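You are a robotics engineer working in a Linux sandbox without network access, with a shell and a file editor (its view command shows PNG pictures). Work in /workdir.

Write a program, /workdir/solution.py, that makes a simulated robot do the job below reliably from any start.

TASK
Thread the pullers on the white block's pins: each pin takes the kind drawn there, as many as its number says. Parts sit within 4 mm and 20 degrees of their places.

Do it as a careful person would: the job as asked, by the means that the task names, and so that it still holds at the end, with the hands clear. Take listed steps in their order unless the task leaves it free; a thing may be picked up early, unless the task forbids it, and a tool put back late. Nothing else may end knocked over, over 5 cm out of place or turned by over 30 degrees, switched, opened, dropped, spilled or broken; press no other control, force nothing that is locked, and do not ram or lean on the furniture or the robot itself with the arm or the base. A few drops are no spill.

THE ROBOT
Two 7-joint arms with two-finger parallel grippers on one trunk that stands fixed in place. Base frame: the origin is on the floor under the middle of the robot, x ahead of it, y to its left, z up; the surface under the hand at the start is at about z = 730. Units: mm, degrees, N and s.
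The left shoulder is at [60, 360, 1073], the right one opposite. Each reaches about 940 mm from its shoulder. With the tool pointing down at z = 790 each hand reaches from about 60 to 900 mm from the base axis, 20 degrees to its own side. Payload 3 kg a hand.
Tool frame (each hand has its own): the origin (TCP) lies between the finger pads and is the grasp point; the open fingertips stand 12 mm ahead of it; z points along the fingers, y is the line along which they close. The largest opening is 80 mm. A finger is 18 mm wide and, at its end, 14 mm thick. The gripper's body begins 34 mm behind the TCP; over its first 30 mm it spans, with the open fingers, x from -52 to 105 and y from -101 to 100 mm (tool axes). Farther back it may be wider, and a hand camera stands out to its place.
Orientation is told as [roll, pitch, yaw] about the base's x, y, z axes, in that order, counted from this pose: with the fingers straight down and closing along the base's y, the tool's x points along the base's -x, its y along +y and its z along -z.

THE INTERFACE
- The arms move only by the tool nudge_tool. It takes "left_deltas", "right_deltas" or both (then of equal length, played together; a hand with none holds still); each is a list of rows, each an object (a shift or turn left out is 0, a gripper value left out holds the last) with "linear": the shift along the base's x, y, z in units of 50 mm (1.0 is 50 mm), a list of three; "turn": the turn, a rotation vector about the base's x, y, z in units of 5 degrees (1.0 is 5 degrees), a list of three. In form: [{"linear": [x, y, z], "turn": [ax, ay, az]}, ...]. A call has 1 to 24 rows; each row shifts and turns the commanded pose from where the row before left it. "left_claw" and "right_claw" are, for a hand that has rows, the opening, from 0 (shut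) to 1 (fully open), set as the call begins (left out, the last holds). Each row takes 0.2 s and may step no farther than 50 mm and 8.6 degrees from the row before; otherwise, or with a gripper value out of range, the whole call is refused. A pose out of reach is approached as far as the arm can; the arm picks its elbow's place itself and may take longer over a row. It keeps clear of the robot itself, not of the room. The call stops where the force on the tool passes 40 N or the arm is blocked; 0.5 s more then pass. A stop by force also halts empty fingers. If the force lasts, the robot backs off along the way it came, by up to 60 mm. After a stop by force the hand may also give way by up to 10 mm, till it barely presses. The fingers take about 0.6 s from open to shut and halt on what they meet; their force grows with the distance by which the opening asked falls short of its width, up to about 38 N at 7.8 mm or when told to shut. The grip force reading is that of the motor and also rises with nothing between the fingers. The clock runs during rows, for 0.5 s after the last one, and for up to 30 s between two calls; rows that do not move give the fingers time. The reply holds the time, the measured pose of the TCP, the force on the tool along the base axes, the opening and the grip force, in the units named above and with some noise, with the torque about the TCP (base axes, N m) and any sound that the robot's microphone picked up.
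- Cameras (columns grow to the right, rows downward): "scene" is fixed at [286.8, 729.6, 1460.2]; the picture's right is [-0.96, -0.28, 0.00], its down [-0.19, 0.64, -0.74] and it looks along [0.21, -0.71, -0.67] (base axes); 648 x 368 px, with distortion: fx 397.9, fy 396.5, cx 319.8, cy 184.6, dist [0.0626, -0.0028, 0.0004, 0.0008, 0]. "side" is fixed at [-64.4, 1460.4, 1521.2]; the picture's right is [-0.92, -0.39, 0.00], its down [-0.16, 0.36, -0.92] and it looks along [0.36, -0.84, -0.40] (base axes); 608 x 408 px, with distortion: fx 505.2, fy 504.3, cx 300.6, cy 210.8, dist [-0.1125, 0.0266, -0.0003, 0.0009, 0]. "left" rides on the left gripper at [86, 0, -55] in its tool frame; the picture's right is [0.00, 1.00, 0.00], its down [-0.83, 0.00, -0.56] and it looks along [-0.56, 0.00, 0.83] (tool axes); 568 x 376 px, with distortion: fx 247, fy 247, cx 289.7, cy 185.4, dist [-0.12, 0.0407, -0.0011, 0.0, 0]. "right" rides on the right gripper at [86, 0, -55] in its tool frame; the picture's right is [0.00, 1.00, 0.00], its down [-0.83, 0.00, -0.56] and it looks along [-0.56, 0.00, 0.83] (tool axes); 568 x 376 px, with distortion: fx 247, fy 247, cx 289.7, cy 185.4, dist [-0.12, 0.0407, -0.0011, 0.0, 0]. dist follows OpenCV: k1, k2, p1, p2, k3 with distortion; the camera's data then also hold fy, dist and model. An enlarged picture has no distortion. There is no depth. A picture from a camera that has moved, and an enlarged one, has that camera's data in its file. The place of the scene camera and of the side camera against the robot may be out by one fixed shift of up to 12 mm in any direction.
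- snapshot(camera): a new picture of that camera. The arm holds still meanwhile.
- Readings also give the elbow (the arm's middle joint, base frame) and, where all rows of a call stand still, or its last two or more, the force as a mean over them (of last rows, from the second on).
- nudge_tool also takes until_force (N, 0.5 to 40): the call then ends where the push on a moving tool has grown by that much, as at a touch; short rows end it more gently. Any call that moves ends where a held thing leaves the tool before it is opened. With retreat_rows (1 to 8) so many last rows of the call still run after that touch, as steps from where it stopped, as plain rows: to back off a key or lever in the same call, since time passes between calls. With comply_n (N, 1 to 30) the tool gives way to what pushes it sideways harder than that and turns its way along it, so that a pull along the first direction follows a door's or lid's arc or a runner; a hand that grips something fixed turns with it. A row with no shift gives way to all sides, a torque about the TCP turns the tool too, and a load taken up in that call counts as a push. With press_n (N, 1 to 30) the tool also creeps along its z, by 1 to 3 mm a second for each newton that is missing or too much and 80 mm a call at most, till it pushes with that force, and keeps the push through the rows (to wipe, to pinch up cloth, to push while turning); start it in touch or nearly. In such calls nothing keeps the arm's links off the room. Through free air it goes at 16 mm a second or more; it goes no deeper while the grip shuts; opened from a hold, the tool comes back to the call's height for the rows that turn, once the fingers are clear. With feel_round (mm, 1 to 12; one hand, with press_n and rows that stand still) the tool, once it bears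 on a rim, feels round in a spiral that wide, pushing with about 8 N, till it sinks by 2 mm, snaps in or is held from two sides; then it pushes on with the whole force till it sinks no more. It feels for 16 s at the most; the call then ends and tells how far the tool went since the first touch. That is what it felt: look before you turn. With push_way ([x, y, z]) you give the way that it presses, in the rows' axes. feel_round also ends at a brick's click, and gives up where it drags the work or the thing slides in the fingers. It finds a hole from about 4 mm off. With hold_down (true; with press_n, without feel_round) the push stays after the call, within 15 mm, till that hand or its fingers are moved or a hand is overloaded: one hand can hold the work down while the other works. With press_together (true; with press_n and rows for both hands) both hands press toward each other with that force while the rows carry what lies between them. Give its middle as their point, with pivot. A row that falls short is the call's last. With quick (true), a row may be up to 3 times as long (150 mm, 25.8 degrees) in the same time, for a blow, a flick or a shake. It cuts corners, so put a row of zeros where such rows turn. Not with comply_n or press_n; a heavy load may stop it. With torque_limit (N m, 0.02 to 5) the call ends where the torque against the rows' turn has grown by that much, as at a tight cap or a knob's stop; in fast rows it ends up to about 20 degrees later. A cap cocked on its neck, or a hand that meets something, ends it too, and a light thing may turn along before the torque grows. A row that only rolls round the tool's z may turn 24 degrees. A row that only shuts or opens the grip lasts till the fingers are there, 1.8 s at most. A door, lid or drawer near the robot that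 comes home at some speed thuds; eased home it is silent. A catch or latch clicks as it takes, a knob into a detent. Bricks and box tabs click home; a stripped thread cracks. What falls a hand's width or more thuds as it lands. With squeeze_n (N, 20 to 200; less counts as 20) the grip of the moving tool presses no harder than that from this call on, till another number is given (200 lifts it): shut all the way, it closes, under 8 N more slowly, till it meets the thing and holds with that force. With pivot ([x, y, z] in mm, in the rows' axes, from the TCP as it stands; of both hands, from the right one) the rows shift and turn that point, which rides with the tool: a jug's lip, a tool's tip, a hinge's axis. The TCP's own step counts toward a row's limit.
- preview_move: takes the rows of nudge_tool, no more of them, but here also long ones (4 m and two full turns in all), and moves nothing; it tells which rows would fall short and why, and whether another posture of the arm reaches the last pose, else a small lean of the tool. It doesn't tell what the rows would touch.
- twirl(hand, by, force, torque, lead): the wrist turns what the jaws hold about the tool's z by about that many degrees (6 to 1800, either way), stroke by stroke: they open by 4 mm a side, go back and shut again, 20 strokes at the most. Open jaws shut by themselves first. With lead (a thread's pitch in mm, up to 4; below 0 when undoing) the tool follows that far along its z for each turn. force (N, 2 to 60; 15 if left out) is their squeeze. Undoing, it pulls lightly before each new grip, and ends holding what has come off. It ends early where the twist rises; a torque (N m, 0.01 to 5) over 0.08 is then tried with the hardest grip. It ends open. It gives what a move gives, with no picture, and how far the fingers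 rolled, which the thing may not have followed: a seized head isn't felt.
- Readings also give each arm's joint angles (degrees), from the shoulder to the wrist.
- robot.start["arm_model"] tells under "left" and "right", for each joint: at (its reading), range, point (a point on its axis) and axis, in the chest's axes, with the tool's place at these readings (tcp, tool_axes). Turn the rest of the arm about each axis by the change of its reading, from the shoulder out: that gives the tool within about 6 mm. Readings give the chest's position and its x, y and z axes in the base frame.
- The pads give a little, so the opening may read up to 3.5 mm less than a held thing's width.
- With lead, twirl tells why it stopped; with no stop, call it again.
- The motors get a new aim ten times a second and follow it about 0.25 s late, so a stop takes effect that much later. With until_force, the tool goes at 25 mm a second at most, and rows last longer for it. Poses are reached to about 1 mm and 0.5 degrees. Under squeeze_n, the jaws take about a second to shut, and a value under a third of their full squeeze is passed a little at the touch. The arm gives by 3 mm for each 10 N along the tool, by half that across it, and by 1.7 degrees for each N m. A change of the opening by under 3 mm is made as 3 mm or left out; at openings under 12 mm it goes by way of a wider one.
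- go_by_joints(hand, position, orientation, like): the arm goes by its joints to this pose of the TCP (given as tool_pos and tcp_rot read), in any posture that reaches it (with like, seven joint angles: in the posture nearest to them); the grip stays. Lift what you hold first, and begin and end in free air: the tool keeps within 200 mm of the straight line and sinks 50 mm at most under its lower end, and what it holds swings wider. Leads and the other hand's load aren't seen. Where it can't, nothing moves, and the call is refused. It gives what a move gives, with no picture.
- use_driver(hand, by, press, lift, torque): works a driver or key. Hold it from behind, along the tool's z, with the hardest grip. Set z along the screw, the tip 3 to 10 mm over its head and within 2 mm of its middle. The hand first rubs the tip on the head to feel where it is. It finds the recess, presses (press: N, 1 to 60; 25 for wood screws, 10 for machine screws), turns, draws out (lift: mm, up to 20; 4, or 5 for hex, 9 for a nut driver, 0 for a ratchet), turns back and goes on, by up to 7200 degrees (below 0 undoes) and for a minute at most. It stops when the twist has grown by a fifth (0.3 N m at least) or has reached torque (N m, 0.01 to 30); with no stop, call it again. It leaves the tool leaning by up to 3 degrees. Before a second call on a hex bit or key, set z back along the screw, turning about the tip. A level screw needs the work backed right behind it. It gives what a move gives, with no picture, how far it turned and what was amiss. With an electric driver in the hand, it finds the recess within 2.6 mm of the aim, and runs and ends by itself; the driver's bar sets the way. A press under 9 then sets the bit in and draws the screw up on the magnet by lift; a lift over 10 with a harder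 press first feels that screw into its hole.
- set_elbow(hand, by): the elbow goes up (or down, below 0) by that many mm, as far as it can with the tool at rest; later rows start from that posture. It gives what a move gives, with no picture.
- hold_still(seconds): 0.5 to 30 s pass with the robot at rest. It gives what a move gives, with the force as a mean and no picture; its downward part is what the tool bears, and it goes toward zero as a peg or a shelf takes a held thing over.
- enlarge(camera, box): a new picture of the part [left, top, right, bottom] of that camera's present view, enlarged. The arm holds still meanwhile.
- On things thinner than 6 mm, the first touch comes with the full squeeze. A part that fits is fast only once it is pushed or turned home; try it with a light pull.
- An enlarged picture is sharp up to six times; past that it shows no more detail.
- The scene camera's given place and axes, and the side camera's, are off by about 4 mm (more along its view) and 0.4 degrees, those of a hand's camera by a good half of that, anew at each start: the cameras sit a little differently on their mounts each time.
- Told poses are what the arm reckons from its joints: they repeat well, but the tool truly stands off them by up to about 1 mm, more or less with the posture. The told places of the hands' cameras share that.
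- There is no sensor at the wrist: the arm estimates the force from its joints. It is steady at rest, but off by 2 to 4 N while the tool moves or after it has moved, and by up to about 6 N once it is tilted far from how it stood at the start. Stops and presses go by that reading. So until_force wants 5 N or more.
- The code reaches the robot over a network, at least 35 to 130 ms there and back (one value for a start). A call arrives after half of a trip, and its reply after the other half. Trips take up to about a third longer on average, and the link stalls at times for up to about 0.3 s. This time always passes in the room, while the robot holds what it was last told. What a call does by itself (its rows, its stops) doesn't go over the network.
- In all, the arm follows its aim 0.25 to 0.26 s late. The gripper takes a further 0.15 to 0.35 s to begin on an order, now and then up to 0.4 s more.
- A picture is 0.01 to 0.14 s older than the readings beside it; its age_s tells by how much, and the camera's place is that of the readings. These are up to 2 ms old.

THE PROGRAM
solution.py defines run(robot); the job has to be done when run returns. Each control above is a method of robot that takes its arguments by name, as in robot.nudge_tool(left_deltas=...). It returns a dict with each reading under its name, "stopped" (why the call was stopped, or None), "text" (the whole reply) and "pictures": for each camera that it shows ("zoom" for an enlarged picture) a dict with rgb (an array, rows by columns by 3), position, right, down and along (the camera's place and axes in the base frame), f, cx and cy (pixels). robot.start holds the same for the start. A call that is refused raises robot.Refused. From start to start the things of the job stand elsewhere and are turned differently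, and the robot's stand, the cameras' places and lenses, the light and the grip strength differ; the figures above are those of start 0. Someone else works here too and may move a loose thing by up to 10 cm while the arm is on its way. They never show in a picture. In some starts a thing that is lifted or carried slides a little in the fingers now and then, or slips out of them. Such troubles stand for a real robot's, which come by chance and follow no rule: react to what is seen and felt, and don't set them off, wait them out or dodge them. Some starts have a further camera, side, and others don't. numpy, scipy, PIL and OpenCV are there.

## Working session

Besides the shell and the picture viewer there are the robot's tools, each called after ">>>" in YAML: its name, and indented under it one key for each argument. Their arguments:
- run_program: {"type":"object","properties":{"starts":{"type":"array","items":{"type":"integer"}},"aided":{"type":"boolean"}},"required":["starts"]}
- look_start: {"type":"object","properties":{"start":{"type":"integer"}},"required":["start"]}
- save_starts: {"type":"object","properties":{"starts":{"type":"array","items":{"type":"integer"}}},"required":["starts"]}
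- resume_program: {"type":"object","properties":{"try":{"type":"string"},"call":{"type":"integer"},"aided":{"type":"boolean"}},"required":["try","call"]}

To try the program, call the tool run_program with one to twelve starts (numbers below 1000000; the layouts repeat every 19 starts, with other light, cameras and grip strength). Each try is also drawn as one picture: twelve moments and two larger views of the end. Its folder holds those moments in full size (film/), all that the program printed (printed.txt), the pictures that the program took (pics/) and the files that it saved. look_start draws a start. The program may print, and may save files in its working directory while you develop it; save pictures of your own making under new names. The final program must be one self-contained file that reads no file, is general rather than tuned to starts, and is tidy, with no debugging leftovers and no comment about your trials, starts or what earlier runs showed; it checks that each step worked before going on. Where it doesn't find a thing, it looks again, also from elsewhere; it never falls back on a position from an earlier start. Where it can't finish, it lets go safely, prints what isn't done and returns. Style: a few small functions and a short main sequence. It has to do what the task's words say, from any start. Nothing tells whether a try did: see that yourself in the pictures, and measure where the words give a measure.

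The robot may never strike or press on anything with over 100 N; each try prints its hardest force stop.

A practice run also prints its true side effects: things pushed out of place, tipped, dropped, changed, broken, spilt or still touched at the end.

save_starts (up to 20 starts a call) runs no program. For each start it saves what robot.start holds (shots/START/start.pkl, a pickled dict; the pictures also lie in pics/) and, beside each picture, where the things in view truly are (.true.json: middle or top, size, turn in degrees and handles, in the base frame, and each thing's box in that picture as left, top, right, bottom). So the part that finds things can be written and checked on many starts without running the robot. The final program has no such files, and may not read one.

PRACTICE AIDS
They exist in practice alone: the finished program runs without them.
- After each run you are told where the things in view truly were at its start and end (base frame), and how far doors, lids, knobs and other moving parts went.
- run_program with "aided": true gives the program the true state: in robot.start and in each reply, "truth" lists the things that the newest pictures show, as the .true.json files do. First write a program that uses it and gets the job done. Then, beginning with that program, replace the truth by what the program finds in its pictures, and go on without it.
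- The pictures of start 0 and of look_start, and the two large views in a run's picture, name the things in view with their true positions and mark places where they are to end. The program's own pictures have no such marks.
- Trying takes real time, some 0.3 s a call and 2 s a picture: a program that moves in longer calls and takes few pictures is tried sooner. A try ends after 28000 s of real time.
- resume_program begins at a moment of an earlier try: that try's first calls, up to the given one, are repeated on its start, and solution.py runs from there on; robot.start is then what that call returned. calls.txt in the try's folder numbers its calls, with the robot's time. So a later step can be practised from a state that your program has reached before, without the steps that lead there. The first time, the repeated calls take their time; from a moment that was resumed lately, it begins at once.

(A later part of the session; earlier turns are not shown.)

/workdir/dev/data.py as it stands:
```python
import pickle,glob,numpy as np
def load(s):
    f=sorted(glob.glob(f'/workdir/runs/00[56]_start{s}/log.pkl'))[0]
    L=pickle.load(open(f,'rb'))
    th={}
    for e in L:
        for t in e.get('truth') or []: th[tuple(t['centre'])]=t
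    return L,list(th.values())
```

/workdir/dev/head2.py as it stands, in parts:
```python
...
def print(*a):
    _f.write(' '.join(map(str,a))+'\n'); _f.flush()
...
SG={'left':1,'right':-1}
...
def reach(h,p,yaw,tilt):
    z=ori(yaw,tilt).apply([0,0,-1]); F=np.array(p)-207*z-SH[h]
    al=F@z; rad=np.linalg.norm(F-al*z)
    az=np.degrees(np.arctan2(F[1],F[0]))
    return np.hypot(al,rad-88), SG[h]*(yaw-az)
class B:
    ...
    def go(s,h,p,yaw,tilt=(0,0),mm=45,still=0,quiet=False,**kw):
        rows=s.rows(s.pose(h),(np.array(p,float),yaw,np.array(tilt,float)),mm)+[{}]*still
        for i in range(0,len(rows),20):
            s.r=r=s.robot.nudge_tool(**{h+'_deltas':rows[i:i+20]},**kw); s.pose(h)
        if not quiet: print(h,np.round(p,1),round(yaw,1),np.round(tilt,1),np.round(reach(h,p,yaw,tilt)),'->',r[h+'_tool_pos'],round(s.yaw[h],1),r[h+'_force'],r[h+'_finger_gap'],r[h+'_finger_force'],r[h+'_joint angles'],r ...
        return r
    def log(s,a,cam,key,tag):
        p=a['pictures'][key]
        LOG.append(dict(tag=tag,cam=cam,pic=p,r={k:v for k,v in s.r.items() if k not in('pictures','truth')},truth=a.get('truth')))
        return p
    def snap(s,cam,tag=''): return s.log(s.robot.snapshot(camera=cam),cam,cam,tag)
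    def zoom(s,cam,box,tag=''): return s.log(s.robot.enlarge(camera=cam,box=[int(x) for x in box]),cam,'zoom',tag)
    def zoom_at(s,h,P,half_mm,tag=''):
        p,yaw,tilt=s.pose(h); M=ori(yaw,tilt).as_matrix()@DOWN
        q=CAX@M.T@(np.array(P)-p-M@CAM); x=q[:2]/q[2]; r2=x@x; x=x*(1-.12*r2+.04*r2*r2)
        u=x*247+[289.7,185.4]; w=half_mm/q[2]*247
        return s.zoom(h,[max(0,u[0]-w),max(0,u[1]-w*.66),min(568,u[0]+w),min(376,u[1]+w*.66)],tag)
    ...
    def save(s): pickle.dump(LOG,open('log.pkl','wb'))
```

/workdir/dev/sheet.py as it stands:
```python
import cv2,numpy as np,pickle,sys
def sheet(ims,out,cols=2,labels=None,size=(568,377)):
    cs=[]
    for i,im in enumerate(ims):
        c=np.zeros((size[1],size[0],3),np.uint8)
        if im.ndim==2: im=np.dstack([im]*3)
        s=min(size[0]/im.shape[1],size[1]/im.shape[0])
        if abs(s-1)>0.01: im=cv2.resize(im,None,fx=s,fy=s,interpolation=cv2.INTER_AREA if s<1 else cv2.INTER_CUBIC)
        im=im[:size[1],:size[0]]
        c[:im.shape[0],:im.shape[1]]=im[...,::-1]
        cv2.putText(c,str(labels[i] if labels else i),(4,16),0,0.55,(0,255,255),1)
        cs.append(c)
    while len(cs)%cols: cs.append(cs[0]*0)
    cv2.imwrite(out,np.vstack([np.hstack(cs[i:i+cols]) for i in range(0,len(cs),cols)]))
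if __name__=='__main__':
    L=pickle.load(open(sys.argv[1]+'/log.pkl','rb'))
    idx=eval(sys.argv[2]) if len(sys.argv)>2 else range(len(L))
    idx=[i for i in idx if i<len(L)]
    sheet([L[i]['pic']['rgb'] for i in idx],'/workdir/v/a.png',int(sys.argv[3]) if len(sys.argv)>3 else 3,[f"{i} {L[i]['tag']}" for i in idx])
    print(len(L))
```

View /workdir/v/m0.png

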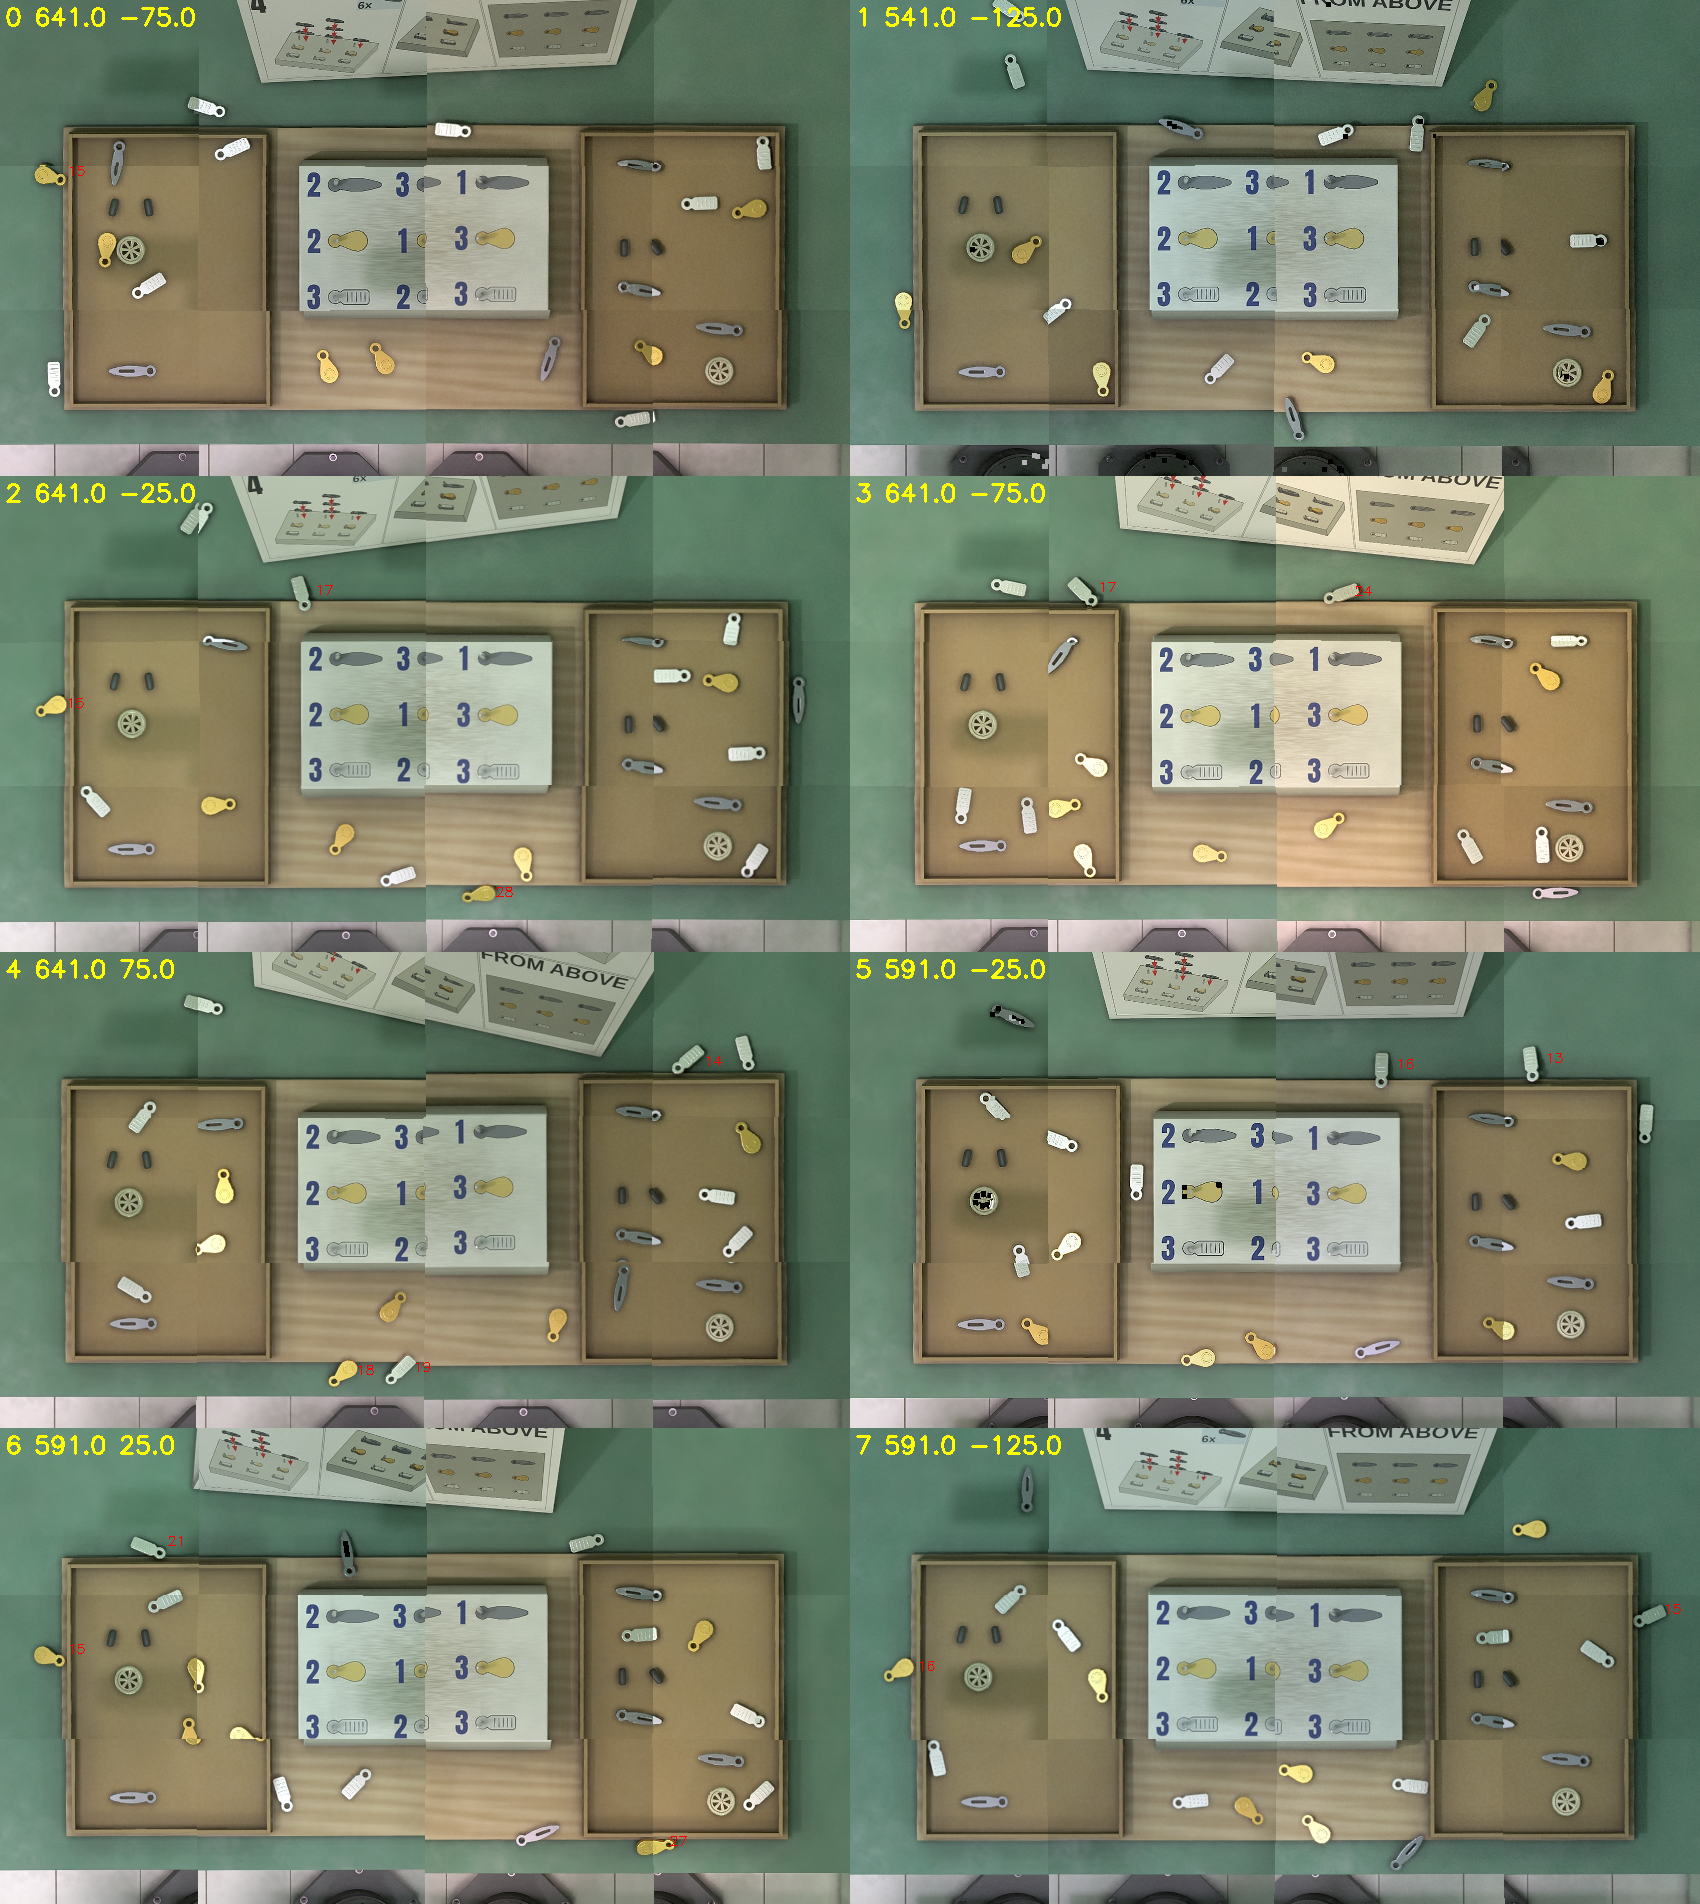

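View /workdir/v/m1.png

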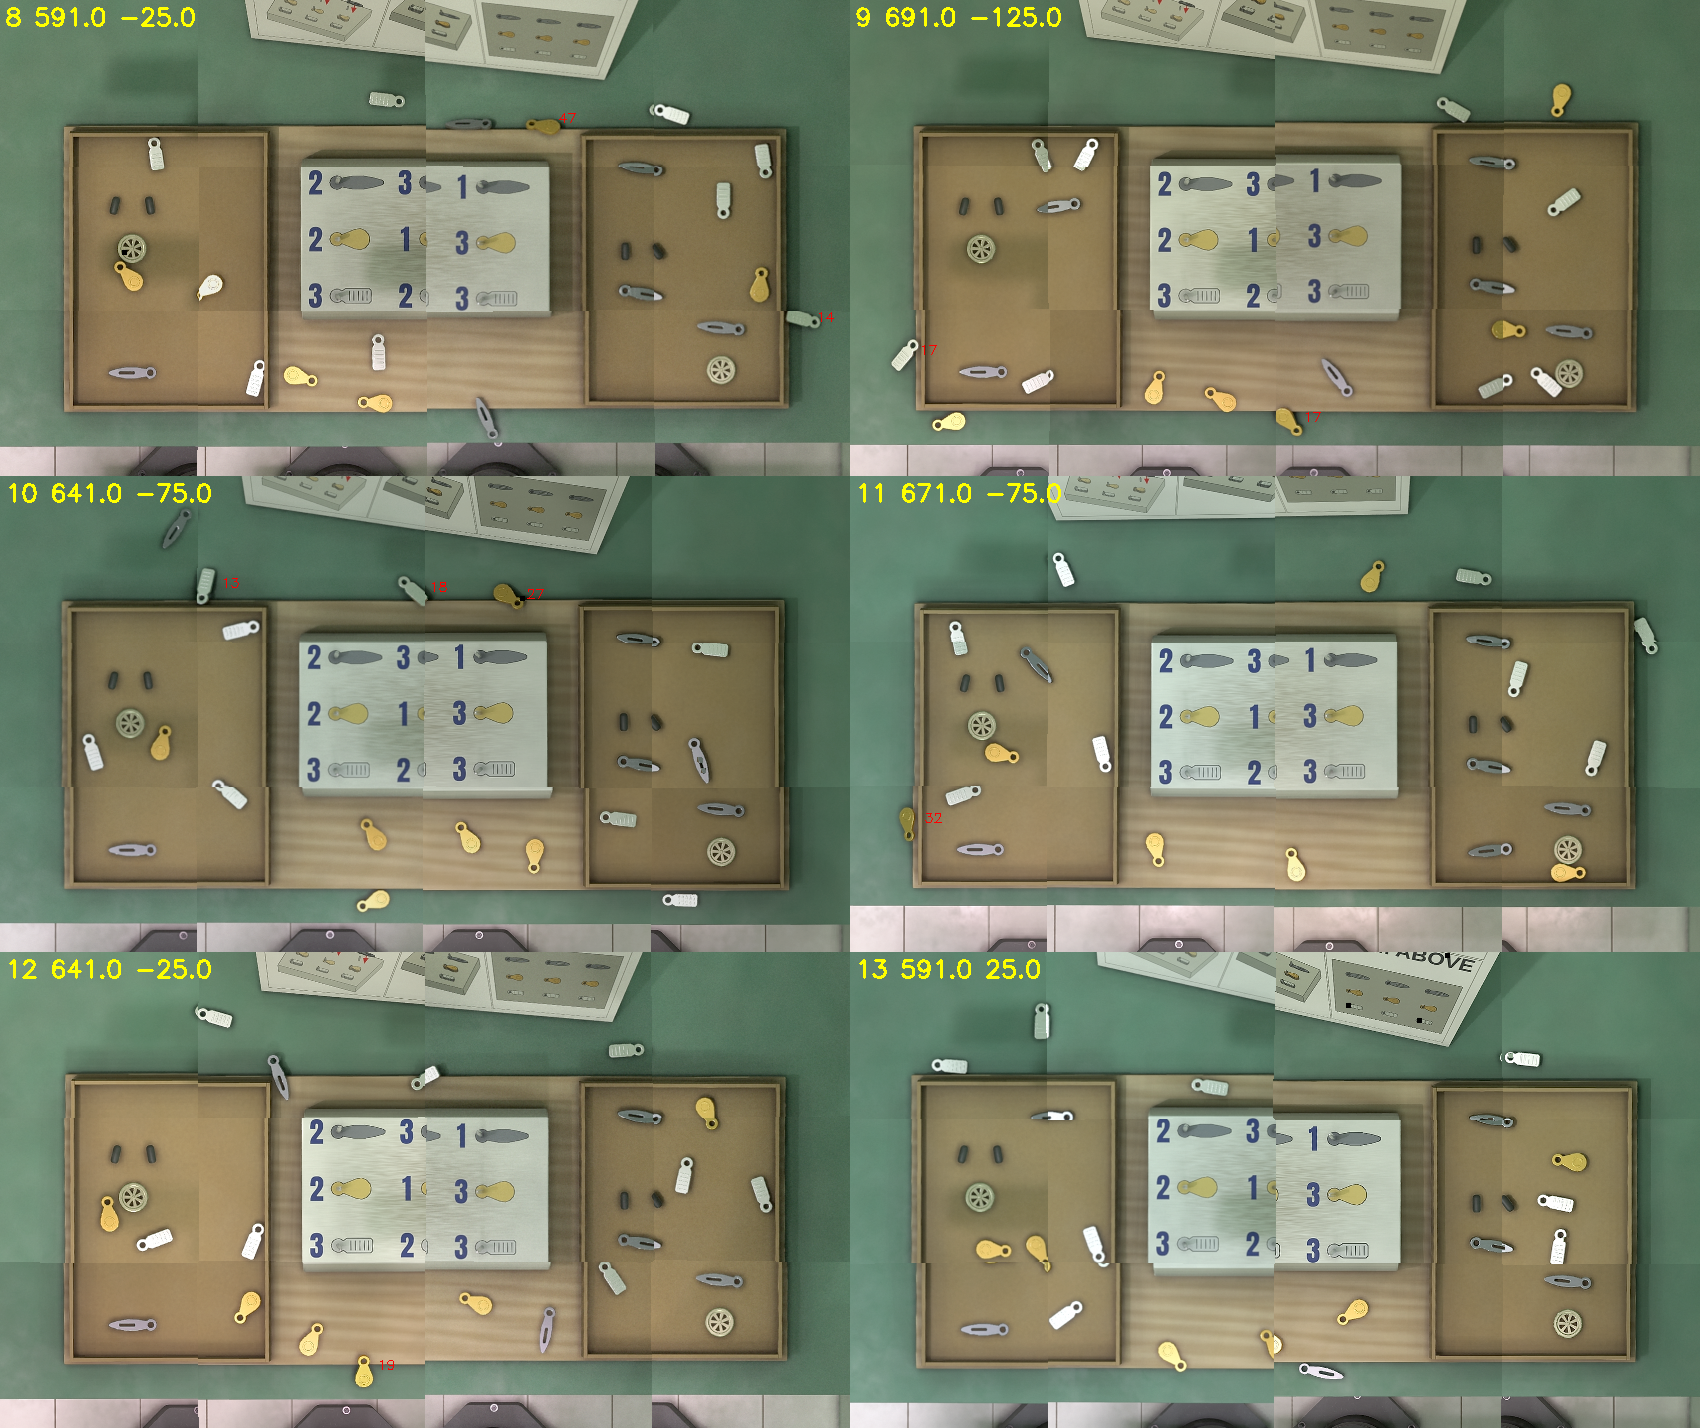

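View /workdir/v/m2.png

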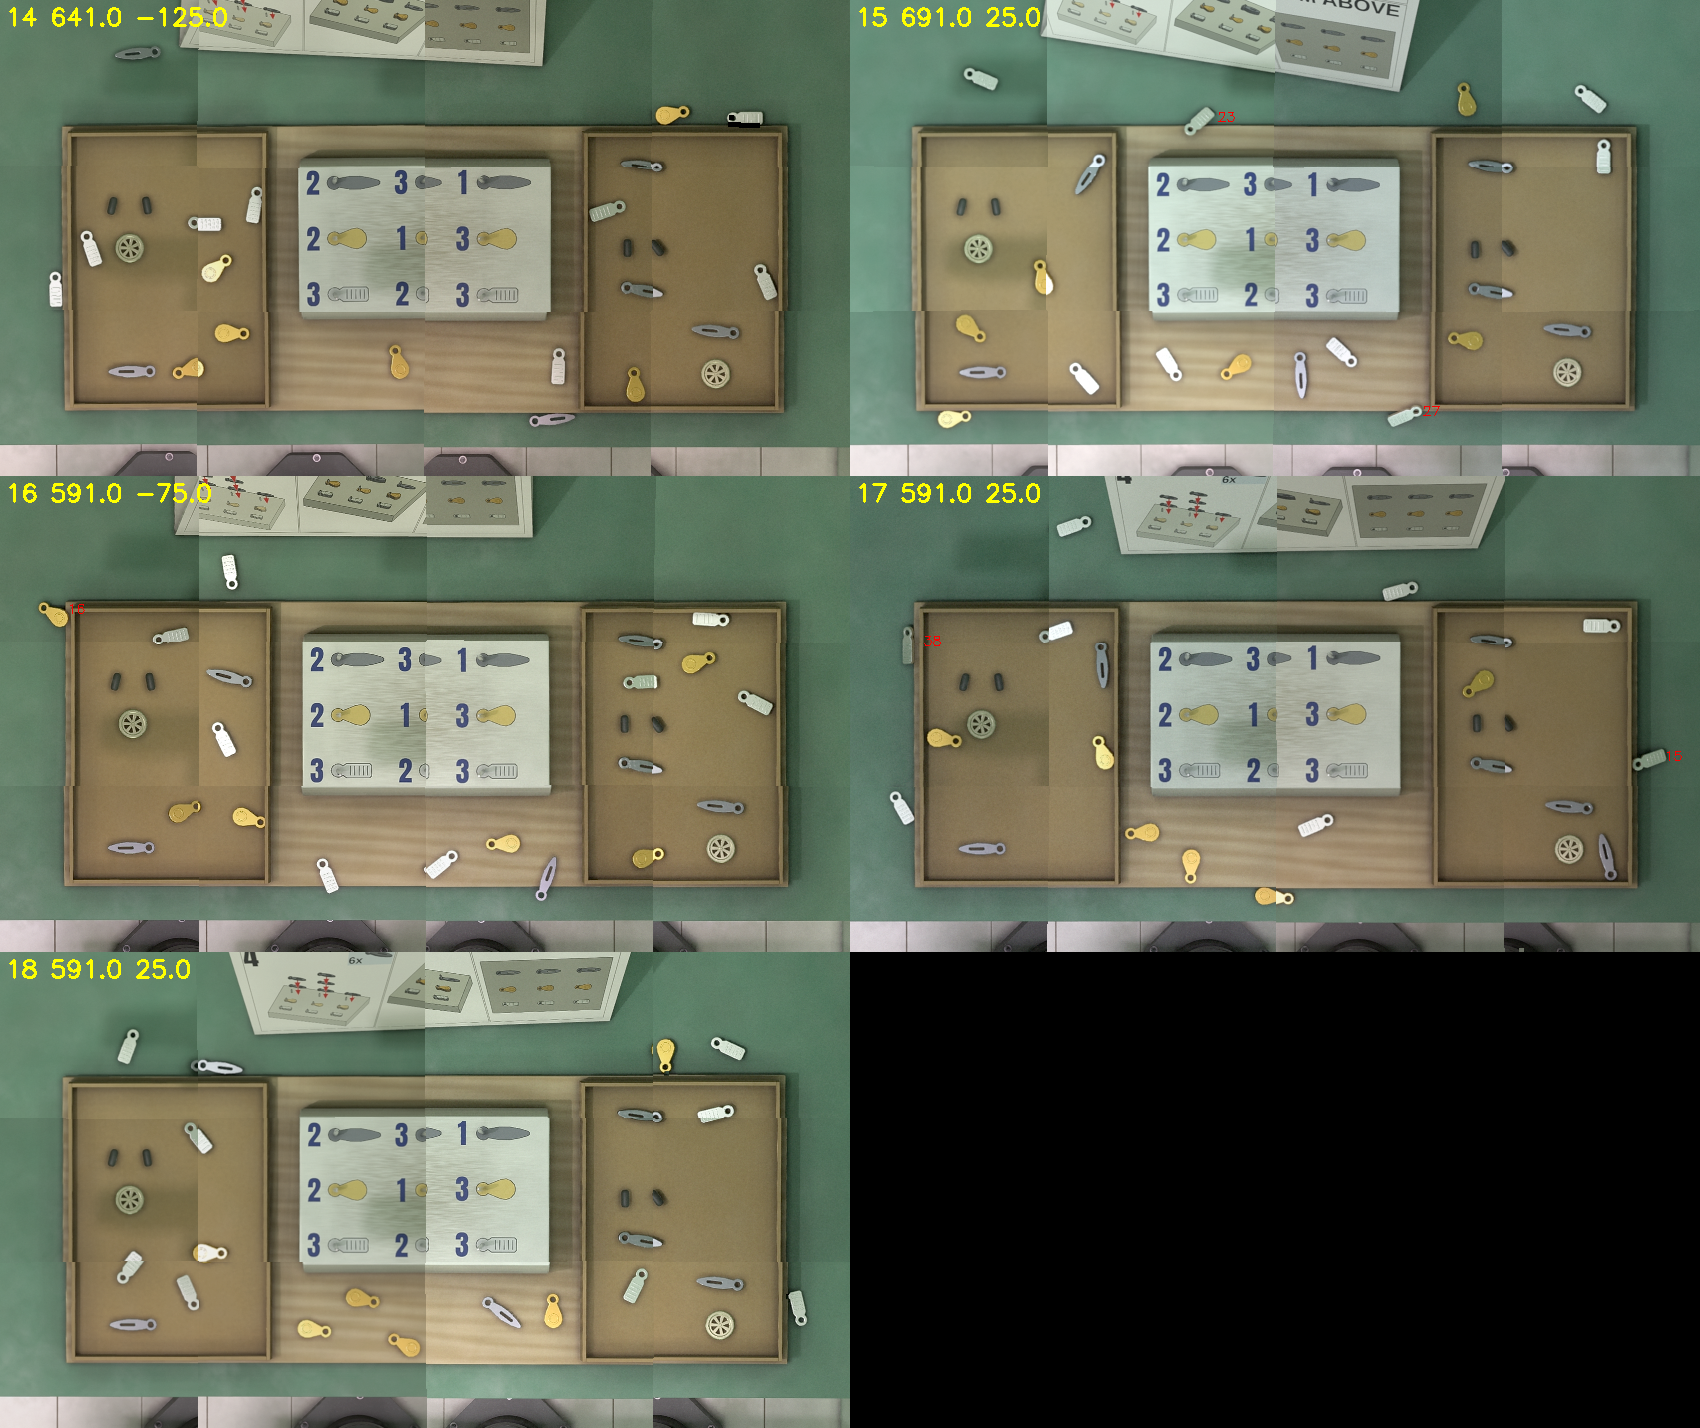

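```bash
cd /workdir
cat dev/head2.py > solution.py; cat >> solution.py <<'EOF'
def run(robot):
    b=B(robot); h='left'
    def fine(p,yaw,**kw):
        b.go(h,p,yaw,still=1,quiet=True,**kw); return b.go(h,p,yaw,still=2)
    def claw(w,**kw):
        b.r=r=robot.nudge_tool(left_deltas=[{}]*5,left_claw=w/80,**kw); print('claw',w,r['time_s'],r['left_tool_pos'],r['left_force'],r['left_finger_gap'],r['left_finger_force'],r['stopped'])
    def touch(d,f=6):
        n=int(np.ceil(d/1.5)); b.r=r=robot.nudge_tool(left_deltas=[{'linear':[0,0,-d/n/50]}]*n,until_force=f); print('touch',r['time_s'],r['left_tool_pos'],r['left_force'],r['left_moment'],r['stopped'])
        b.r=r=robot.hold_still(seconds=0.6); print(' still',r['left_tool_pos'],r['left_force'])
        return np.array(r['left_tool_pos'])
    b.go('right',[430,-480,1060],0,quiet=True)
    for c,a,s,back,w,pin in [((455,130),128,21,14,15,(483,-17.5)),((527,167),131,24,13,22,(541,-17.5)),((383,221),90,22,20.5,14,(599,-17.5))]:
        d=np.array([np.cos(np.radians(a)),np.sin(np.radians(a))]); g=np.array(c)+(s-back)*d
        yaw=a-360 if a>100 else a
        if yaw<-205: yaw+=180; flip=True
        else: flip=False
        b.go(h,[*g,880],yaw,left_claw=(w+8)/80,quiet=True); fine([*g,795],yaw); b.zoom_at(h,[*g,748],50,'pre')
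        fine([*g,760],yaw); p=touch(10)
        fine([*g,p[2]+1.2],yaw); claw(0); b.zoom(h,[200,190,380,310],'held0')
        b.go(h,[*g,850],yaw); b.zoom(h,[200,190,380,310],'held')
        y2=90 if flip else -90
        if flip: y2=90
        b.go(h,[pin[0],pin[1]-s,850],y2,quiet=True)
        fine([pin[0],pin[1]-s,828],y2); b.snap(h,'hover'); b.zoom(h,[200,190,380,310],'hover')
        fine([pin[0],pin[1]-s,823],y2); p=touch(32); b.zoom(h,[200,190,380,310],'down')
        fine([p[0],p[1],p[2]+1.2],y2); claw(w+8)
        b.go(h,[p[0],p[1],850],y2); b.zoom_at(h,[*pin,790],50,'after')
    # lengthwise
    g=np.array([385,-58]); yaw=-44-90
    b.go(h,[*g,880],yaw,left_claw=52/80,quiet=True); fine([*g,757],yaw); p=touch(10); fine([*g,p[2]+1.2],yaw); claw(0)
    b.go(h,[*g,830],yaw); b.zoom(h,[170,170,410,330],'len')
    b.go(h,[400,-100,830],-90); b.zoom(h,[170,170,410,330],'len'); b.go(h,[400,-100,757],-90); p=touch(10); claw(52); b.go(h,[400,-100,830],-90); b.zoom_at(h,[400,-100,744],50,'after')
    # drag
    g=np.array([384,82])
    b.go(h,[*g,880],0,left_claw=0,quiet=True); b.zoom_at(h,[*g,744],60,'drag0'); fine([*g,765],0); p=touch(10,7)
    b.go(h,[g[0]+25,g[1]+30,p[2]],0,mm=4); b.go(h,[g[0]+25,g[1]+30,p[2]],40,mm=4)
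    b.go(h,[g[0]+25,g[1]+30,830],40); b.go(h,[*g,880],0); b.zoom_at(h,[*g,744],70,'drag1')
    b.save()
EOF
```

```text
(no output)
```

>>> run_program:
  starts: [1]
  aided: true

```text
start 1: the program ran to its end; ended at 156 s after 118 calls; force stops 0; side effects: none; picture: runs/007_start1/film.png
truly, at the start (base frame, mm): ribbed bag puller middle [811.0, 184.0, 732.0], turned 56.0 degrees; ribbed bag puller middle [385.0, -58.0, 741.0], turned -44.0 degrees; ribbed bag puller middle [537.0, -497.0, 745.0], turned 91.0 degrees; ribbed bag puller middle [455.0, 130.0, 745.0], turned 128.0 degrees; ribbed bag puller middle [432.0, -362.0, 745.0], turned 144.0 degrees; ribbed bag puller middle [664.0, -294.0, 741.0], turned 175.0 degrees; ribbed bag puller middle [737.0, 179.0, 732.0], turned -162.0 degrees; ribbed bag puller middle [663.0, -200.0, 741.0], turned 110.0 degrees; teardrop bag puller middle [374.0, 78.0, 745.0], turned 4.0 degrees; teardrop bag puller middle [367.0, -514.0, 745.0], turned 161.0 degrees; teardrop bag puller middle [708.0, -376.0, 732.0], turned 150.0 degrees; teardrop bag puller middle [527.0, 167.0, 745.0], turned 131.0 degrees; teardrop bag puller middle [455.0, 312.0, 732.0], turned 1.0 degrees; teardrop bag puller middle [396.0, -177.0, 741.0], turned -110.0 degrees; long bag puller middle [627.0, -379.0, 745.0], turned 82.0 degrees; long bag puller middle [432.0, -471.0, 745.0], turned 84.0 degrees
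truly, at the end (base frame, mm): ribbed bag puller middle [811.0, 184.0, 732.0], turned 56.0 degrees; ribbed bag puller middle [407.0, -103.0, 741.0], turned 1.0 degrees; ribbed bag puller middle [537.0, -497.0, 745.0], turned 91.0 degrees; ribbed bag puller middle [486.0, -33.0, 786.0], turned -91.0 degrees; ribbed bag puller middle [432.0, -362.0, 745.0], turned 144.0 degrees; ribbed bag puller middle [664.0, -294.0, 741.0], turned 175.0 degrees; ribbed bag puller middle [737.0, 179.0, 732.0], turned -162.0 degrees; ribbed bag puller middle [663.0, -200.0, 741.0], turned 110.0 degrees; teardrop bag puller middle [375.0, 79.0, 745.0], turned 4.0 degrees; teardrop bag puller middle [367.0, -514.0, 745.0], turned 161.0 degrees; teardrop bag puller middle [708.0, -376.0, 732.0], turned 150.0 degrees; teardrop bag puller middle [543.0, -32.0, 786.0], turned -89.0 degrees; teardrop bag puller middle [455.0, 312.0, 732.0], turned 1.0 degrees; teardrop bag puller middle [396.0, -177.0, 741.0], turned -110.0 degrees; long bag puller middle [627.0, -379.0, 745.0], turned 82.0 degrees; long bag puller middle [432.0, -471.0, 745.0], turned 84.0 degrees
```

```bash
cd /workdir; grep -A1 -E "^touch|^claw" runs/007_start1/out.txt | grep -v '^--' | grep -v ^left | cut -c1-200; tail -9 runs/007_start1/out.txt | cut -c1-150; python3 -c "
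import sys; sys.path.insert(0,'dev')
from sheet import *
L=pickle.load(open('runs/007_start1/log.pkl','rb'))
idx=[0,2,3,4,5,6,9,12,16,19,20,21,22,23,25]
sheet([L[i]['pic']['rgb'] for i in idx],'v/a.png',4,[f'{i} '+L[i]['tag'] for i in idx],size=(400,266))"
```

```text
touch 11.8 [450.3, 135.5, 755.2] [1.2, 2.0, 1.6] [0.0, 0.27, 0.1] stopped in row 6 (left hand): the force on the tool changed by as much as was asked; the commanded pose now lies on the row's line, as
 still [450.3, 135.6, 755.3] [1.0, 1.6, 1.0]
claw 0 17.3 [450.5, 135.5, 756.3] [-0.5, -0.4, 0.3] 14.0 23.0 None
touch 32.4 [483.7, -38.0, 797.2] [-0.5, 1.1, 0.8] [-0.05, 0.02, -0.04] stopped in row 19 (left hand): the force on the tool changed by as much as was asked; the commanded pose now lies on the row's li
 still [483.7, -38.1, 797.2] [-0.5, 1.2, 0.6]
claw 23 38.1 [483.3, -38.1, 799.0] [-0.2, -0.1, -0.6] 23.0 0.0 None
touch 50.5 [519.7, 175.2, 755.2] [0.8, 2.0, 1.5] [-0.19, 0.02, 0.01] stopped in row 6 (left hand): the force on the tool changed by as much as was asked; the commanded pose now lies on the row's line,
 still [519.8, 175.2, 755.2] [1.0, 2.1, 1.6]
claw 0 56.1 [520.0, 175.4, 756.6] [0.3, 0.7, 0.0] 20.2 23.3 None
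touch 71.1 [541.2, -41.5, 798.7] [-0.1, 2.7, 1.9] [-0.03, 0.05, 0.24] stopped in row 18 (left hand): the force on the tool changed by as much as was asked; the commanded pose now lies on the row's lin
 still [540.8, -41.5, 798.7] [2.1, 4.0, 1.9]
claw 30 76.8 [540.6, -41.9, 799.9] [-0.2, 0.2, -0.2] 30.2 0.1 None
touch 87.5 [383.6, 222.3, 755.6] [0.8, 0.4, 0.6] [0.18, 0.14, 0.08] stopped in row 5 (left hand): the force on the tool changed by as much as was asked; the commanded pose now lies on the row's line, 
 still [383.6, 222.3, 755.7] [1.2, 0.4, 0.6]
claw 0 92.9 [383.2, 222.0, 756.8] [0.8, 1.3, -0.4] 12.2 23.0 None
touch 109.8 [599.3, -38.7, 797.7] [1.5, 0.9, 0.4] [0.08, 0.32, 0.16] stopped in row 20 (left hand): the force on the tool changed by as much as was asked; the commanded pose now lies on the row's line
 still [599.2, -38.9, 797.7] [1.4, 0.9, 0.5]
claw 22 115.4 [598.4, -39.2, 798.6] [0.6, 0.5, 0.9] 22.3 0.1 None
touch 123.2 [384.8, -58.6, 751.5] [-0.1, 1.5, 1.1] [0.11, 0.1, 0.0] stopped in row 7 (left hand): the force on the tool changed by as much as was asked; the commanded pose now lies on the row's line, 
 still [384.9, -58.6, 751.6] [0.0, 1.4, 1.4]
claw 0 128.8 [385.2, -58.1, 752.5] [0.3, 2.0, -0.7] 41.0 23.4 None
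touch 134.8 [406.3, -103.4, 768.3] [1.2, 1.4, 1.9] [-0.01, 0.23, 0.06] stopped in row 5 (left hand): the force on the tool changed by as much as was asked; the commanded pose now lies on the row's lin
 still [406.4, -103.5, 768.2] [0.1, 1.3, 1.3]
claw 52 137.9 [405.8, -103.7, 768.3] [-1.6, 0.2, 0.7] 51.5 0.1 None
touch 146.8 [383.7, 81.6, 760.2] [0.6, 2.0, 1.8] [-0.05, 0.23, -0.06] stopped in row 6 (left hand): the force on the tool changed by as much as was asked; the commanded pose now lies on the row's line
 still [383.8, 81.7, 760.2] [0.8, 2.0, 1.4]
claw 52 137.9 [405.8, -103.7, 768.3] [-1.6, 0.2, 0.7] 51.5 0.1 None
left [ 400 -100  830] -90 [0 0] [485. -36.] -> [400.9, -99.5, 830.1] -90.1 [-0.2, -0.4, -0.3] 51.8 0.1 [96.5, 35.5, -42.8, 120.0, 39.0, 39.4, -62.6] N
left [384  82 765] 0 [0 0] [354.  41.] -> [384.2, 81.9, 765.4] -0.1 [-2.2, 1.2, 0.9] 0.0 18.3 [100.4, 36.3, -48.3, 142.4, 68.0, 28.6, -7.1] None []
touch 146.8 [383.7, 81.6, 760.2] [0.6, 2.0, 1.8] [-0.05, 0.23, -0.06] stopped in row 6 (left hand): the force on the tool changed by as much as was as
 still [383.8, 81.7, 760.2] [0.8, 2.0, 1.4]
left [409.  112.  760.2] 0 [0 0] [356.  35.] -> [409.3, 111.3, 760.6] -0.1 [-0.7, 0.9, 0.2] 0.0 18.0 [94.8, 37.4, -47.6, 141.8, 68.9, 28.3, -12.6] Non
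left [409.  112.  760.2] 40 [0 0] [356.  75.] -> [408.5, 111.7, 759.9] 40.3 [-0.2, -0.3, 0.9] 0.0 18.4 [98.3, 40.2, -50.9, 141.4, 72.4, 31.7, 25.8] No
left [409 112 830] 40 [0 0] [342.  75.] -> [408.7, 112.1, 830.2] 40.1 [0.8, 1.8, -0.6] 0.0 18.2 [112.1, 31.8, -68.0, 146.3, 58.3, 35.2, 34.8] None []
left [384  82 880] 0 [0 0] [339.  41.] -> [384.0, 82.6, 879.5] -0.2 [1.8, 1.2, 0.4] 0.0 18.0 [130.3, 21.5, -84.2, 149.2, 39.6, 35.0, 12.1] None []
```

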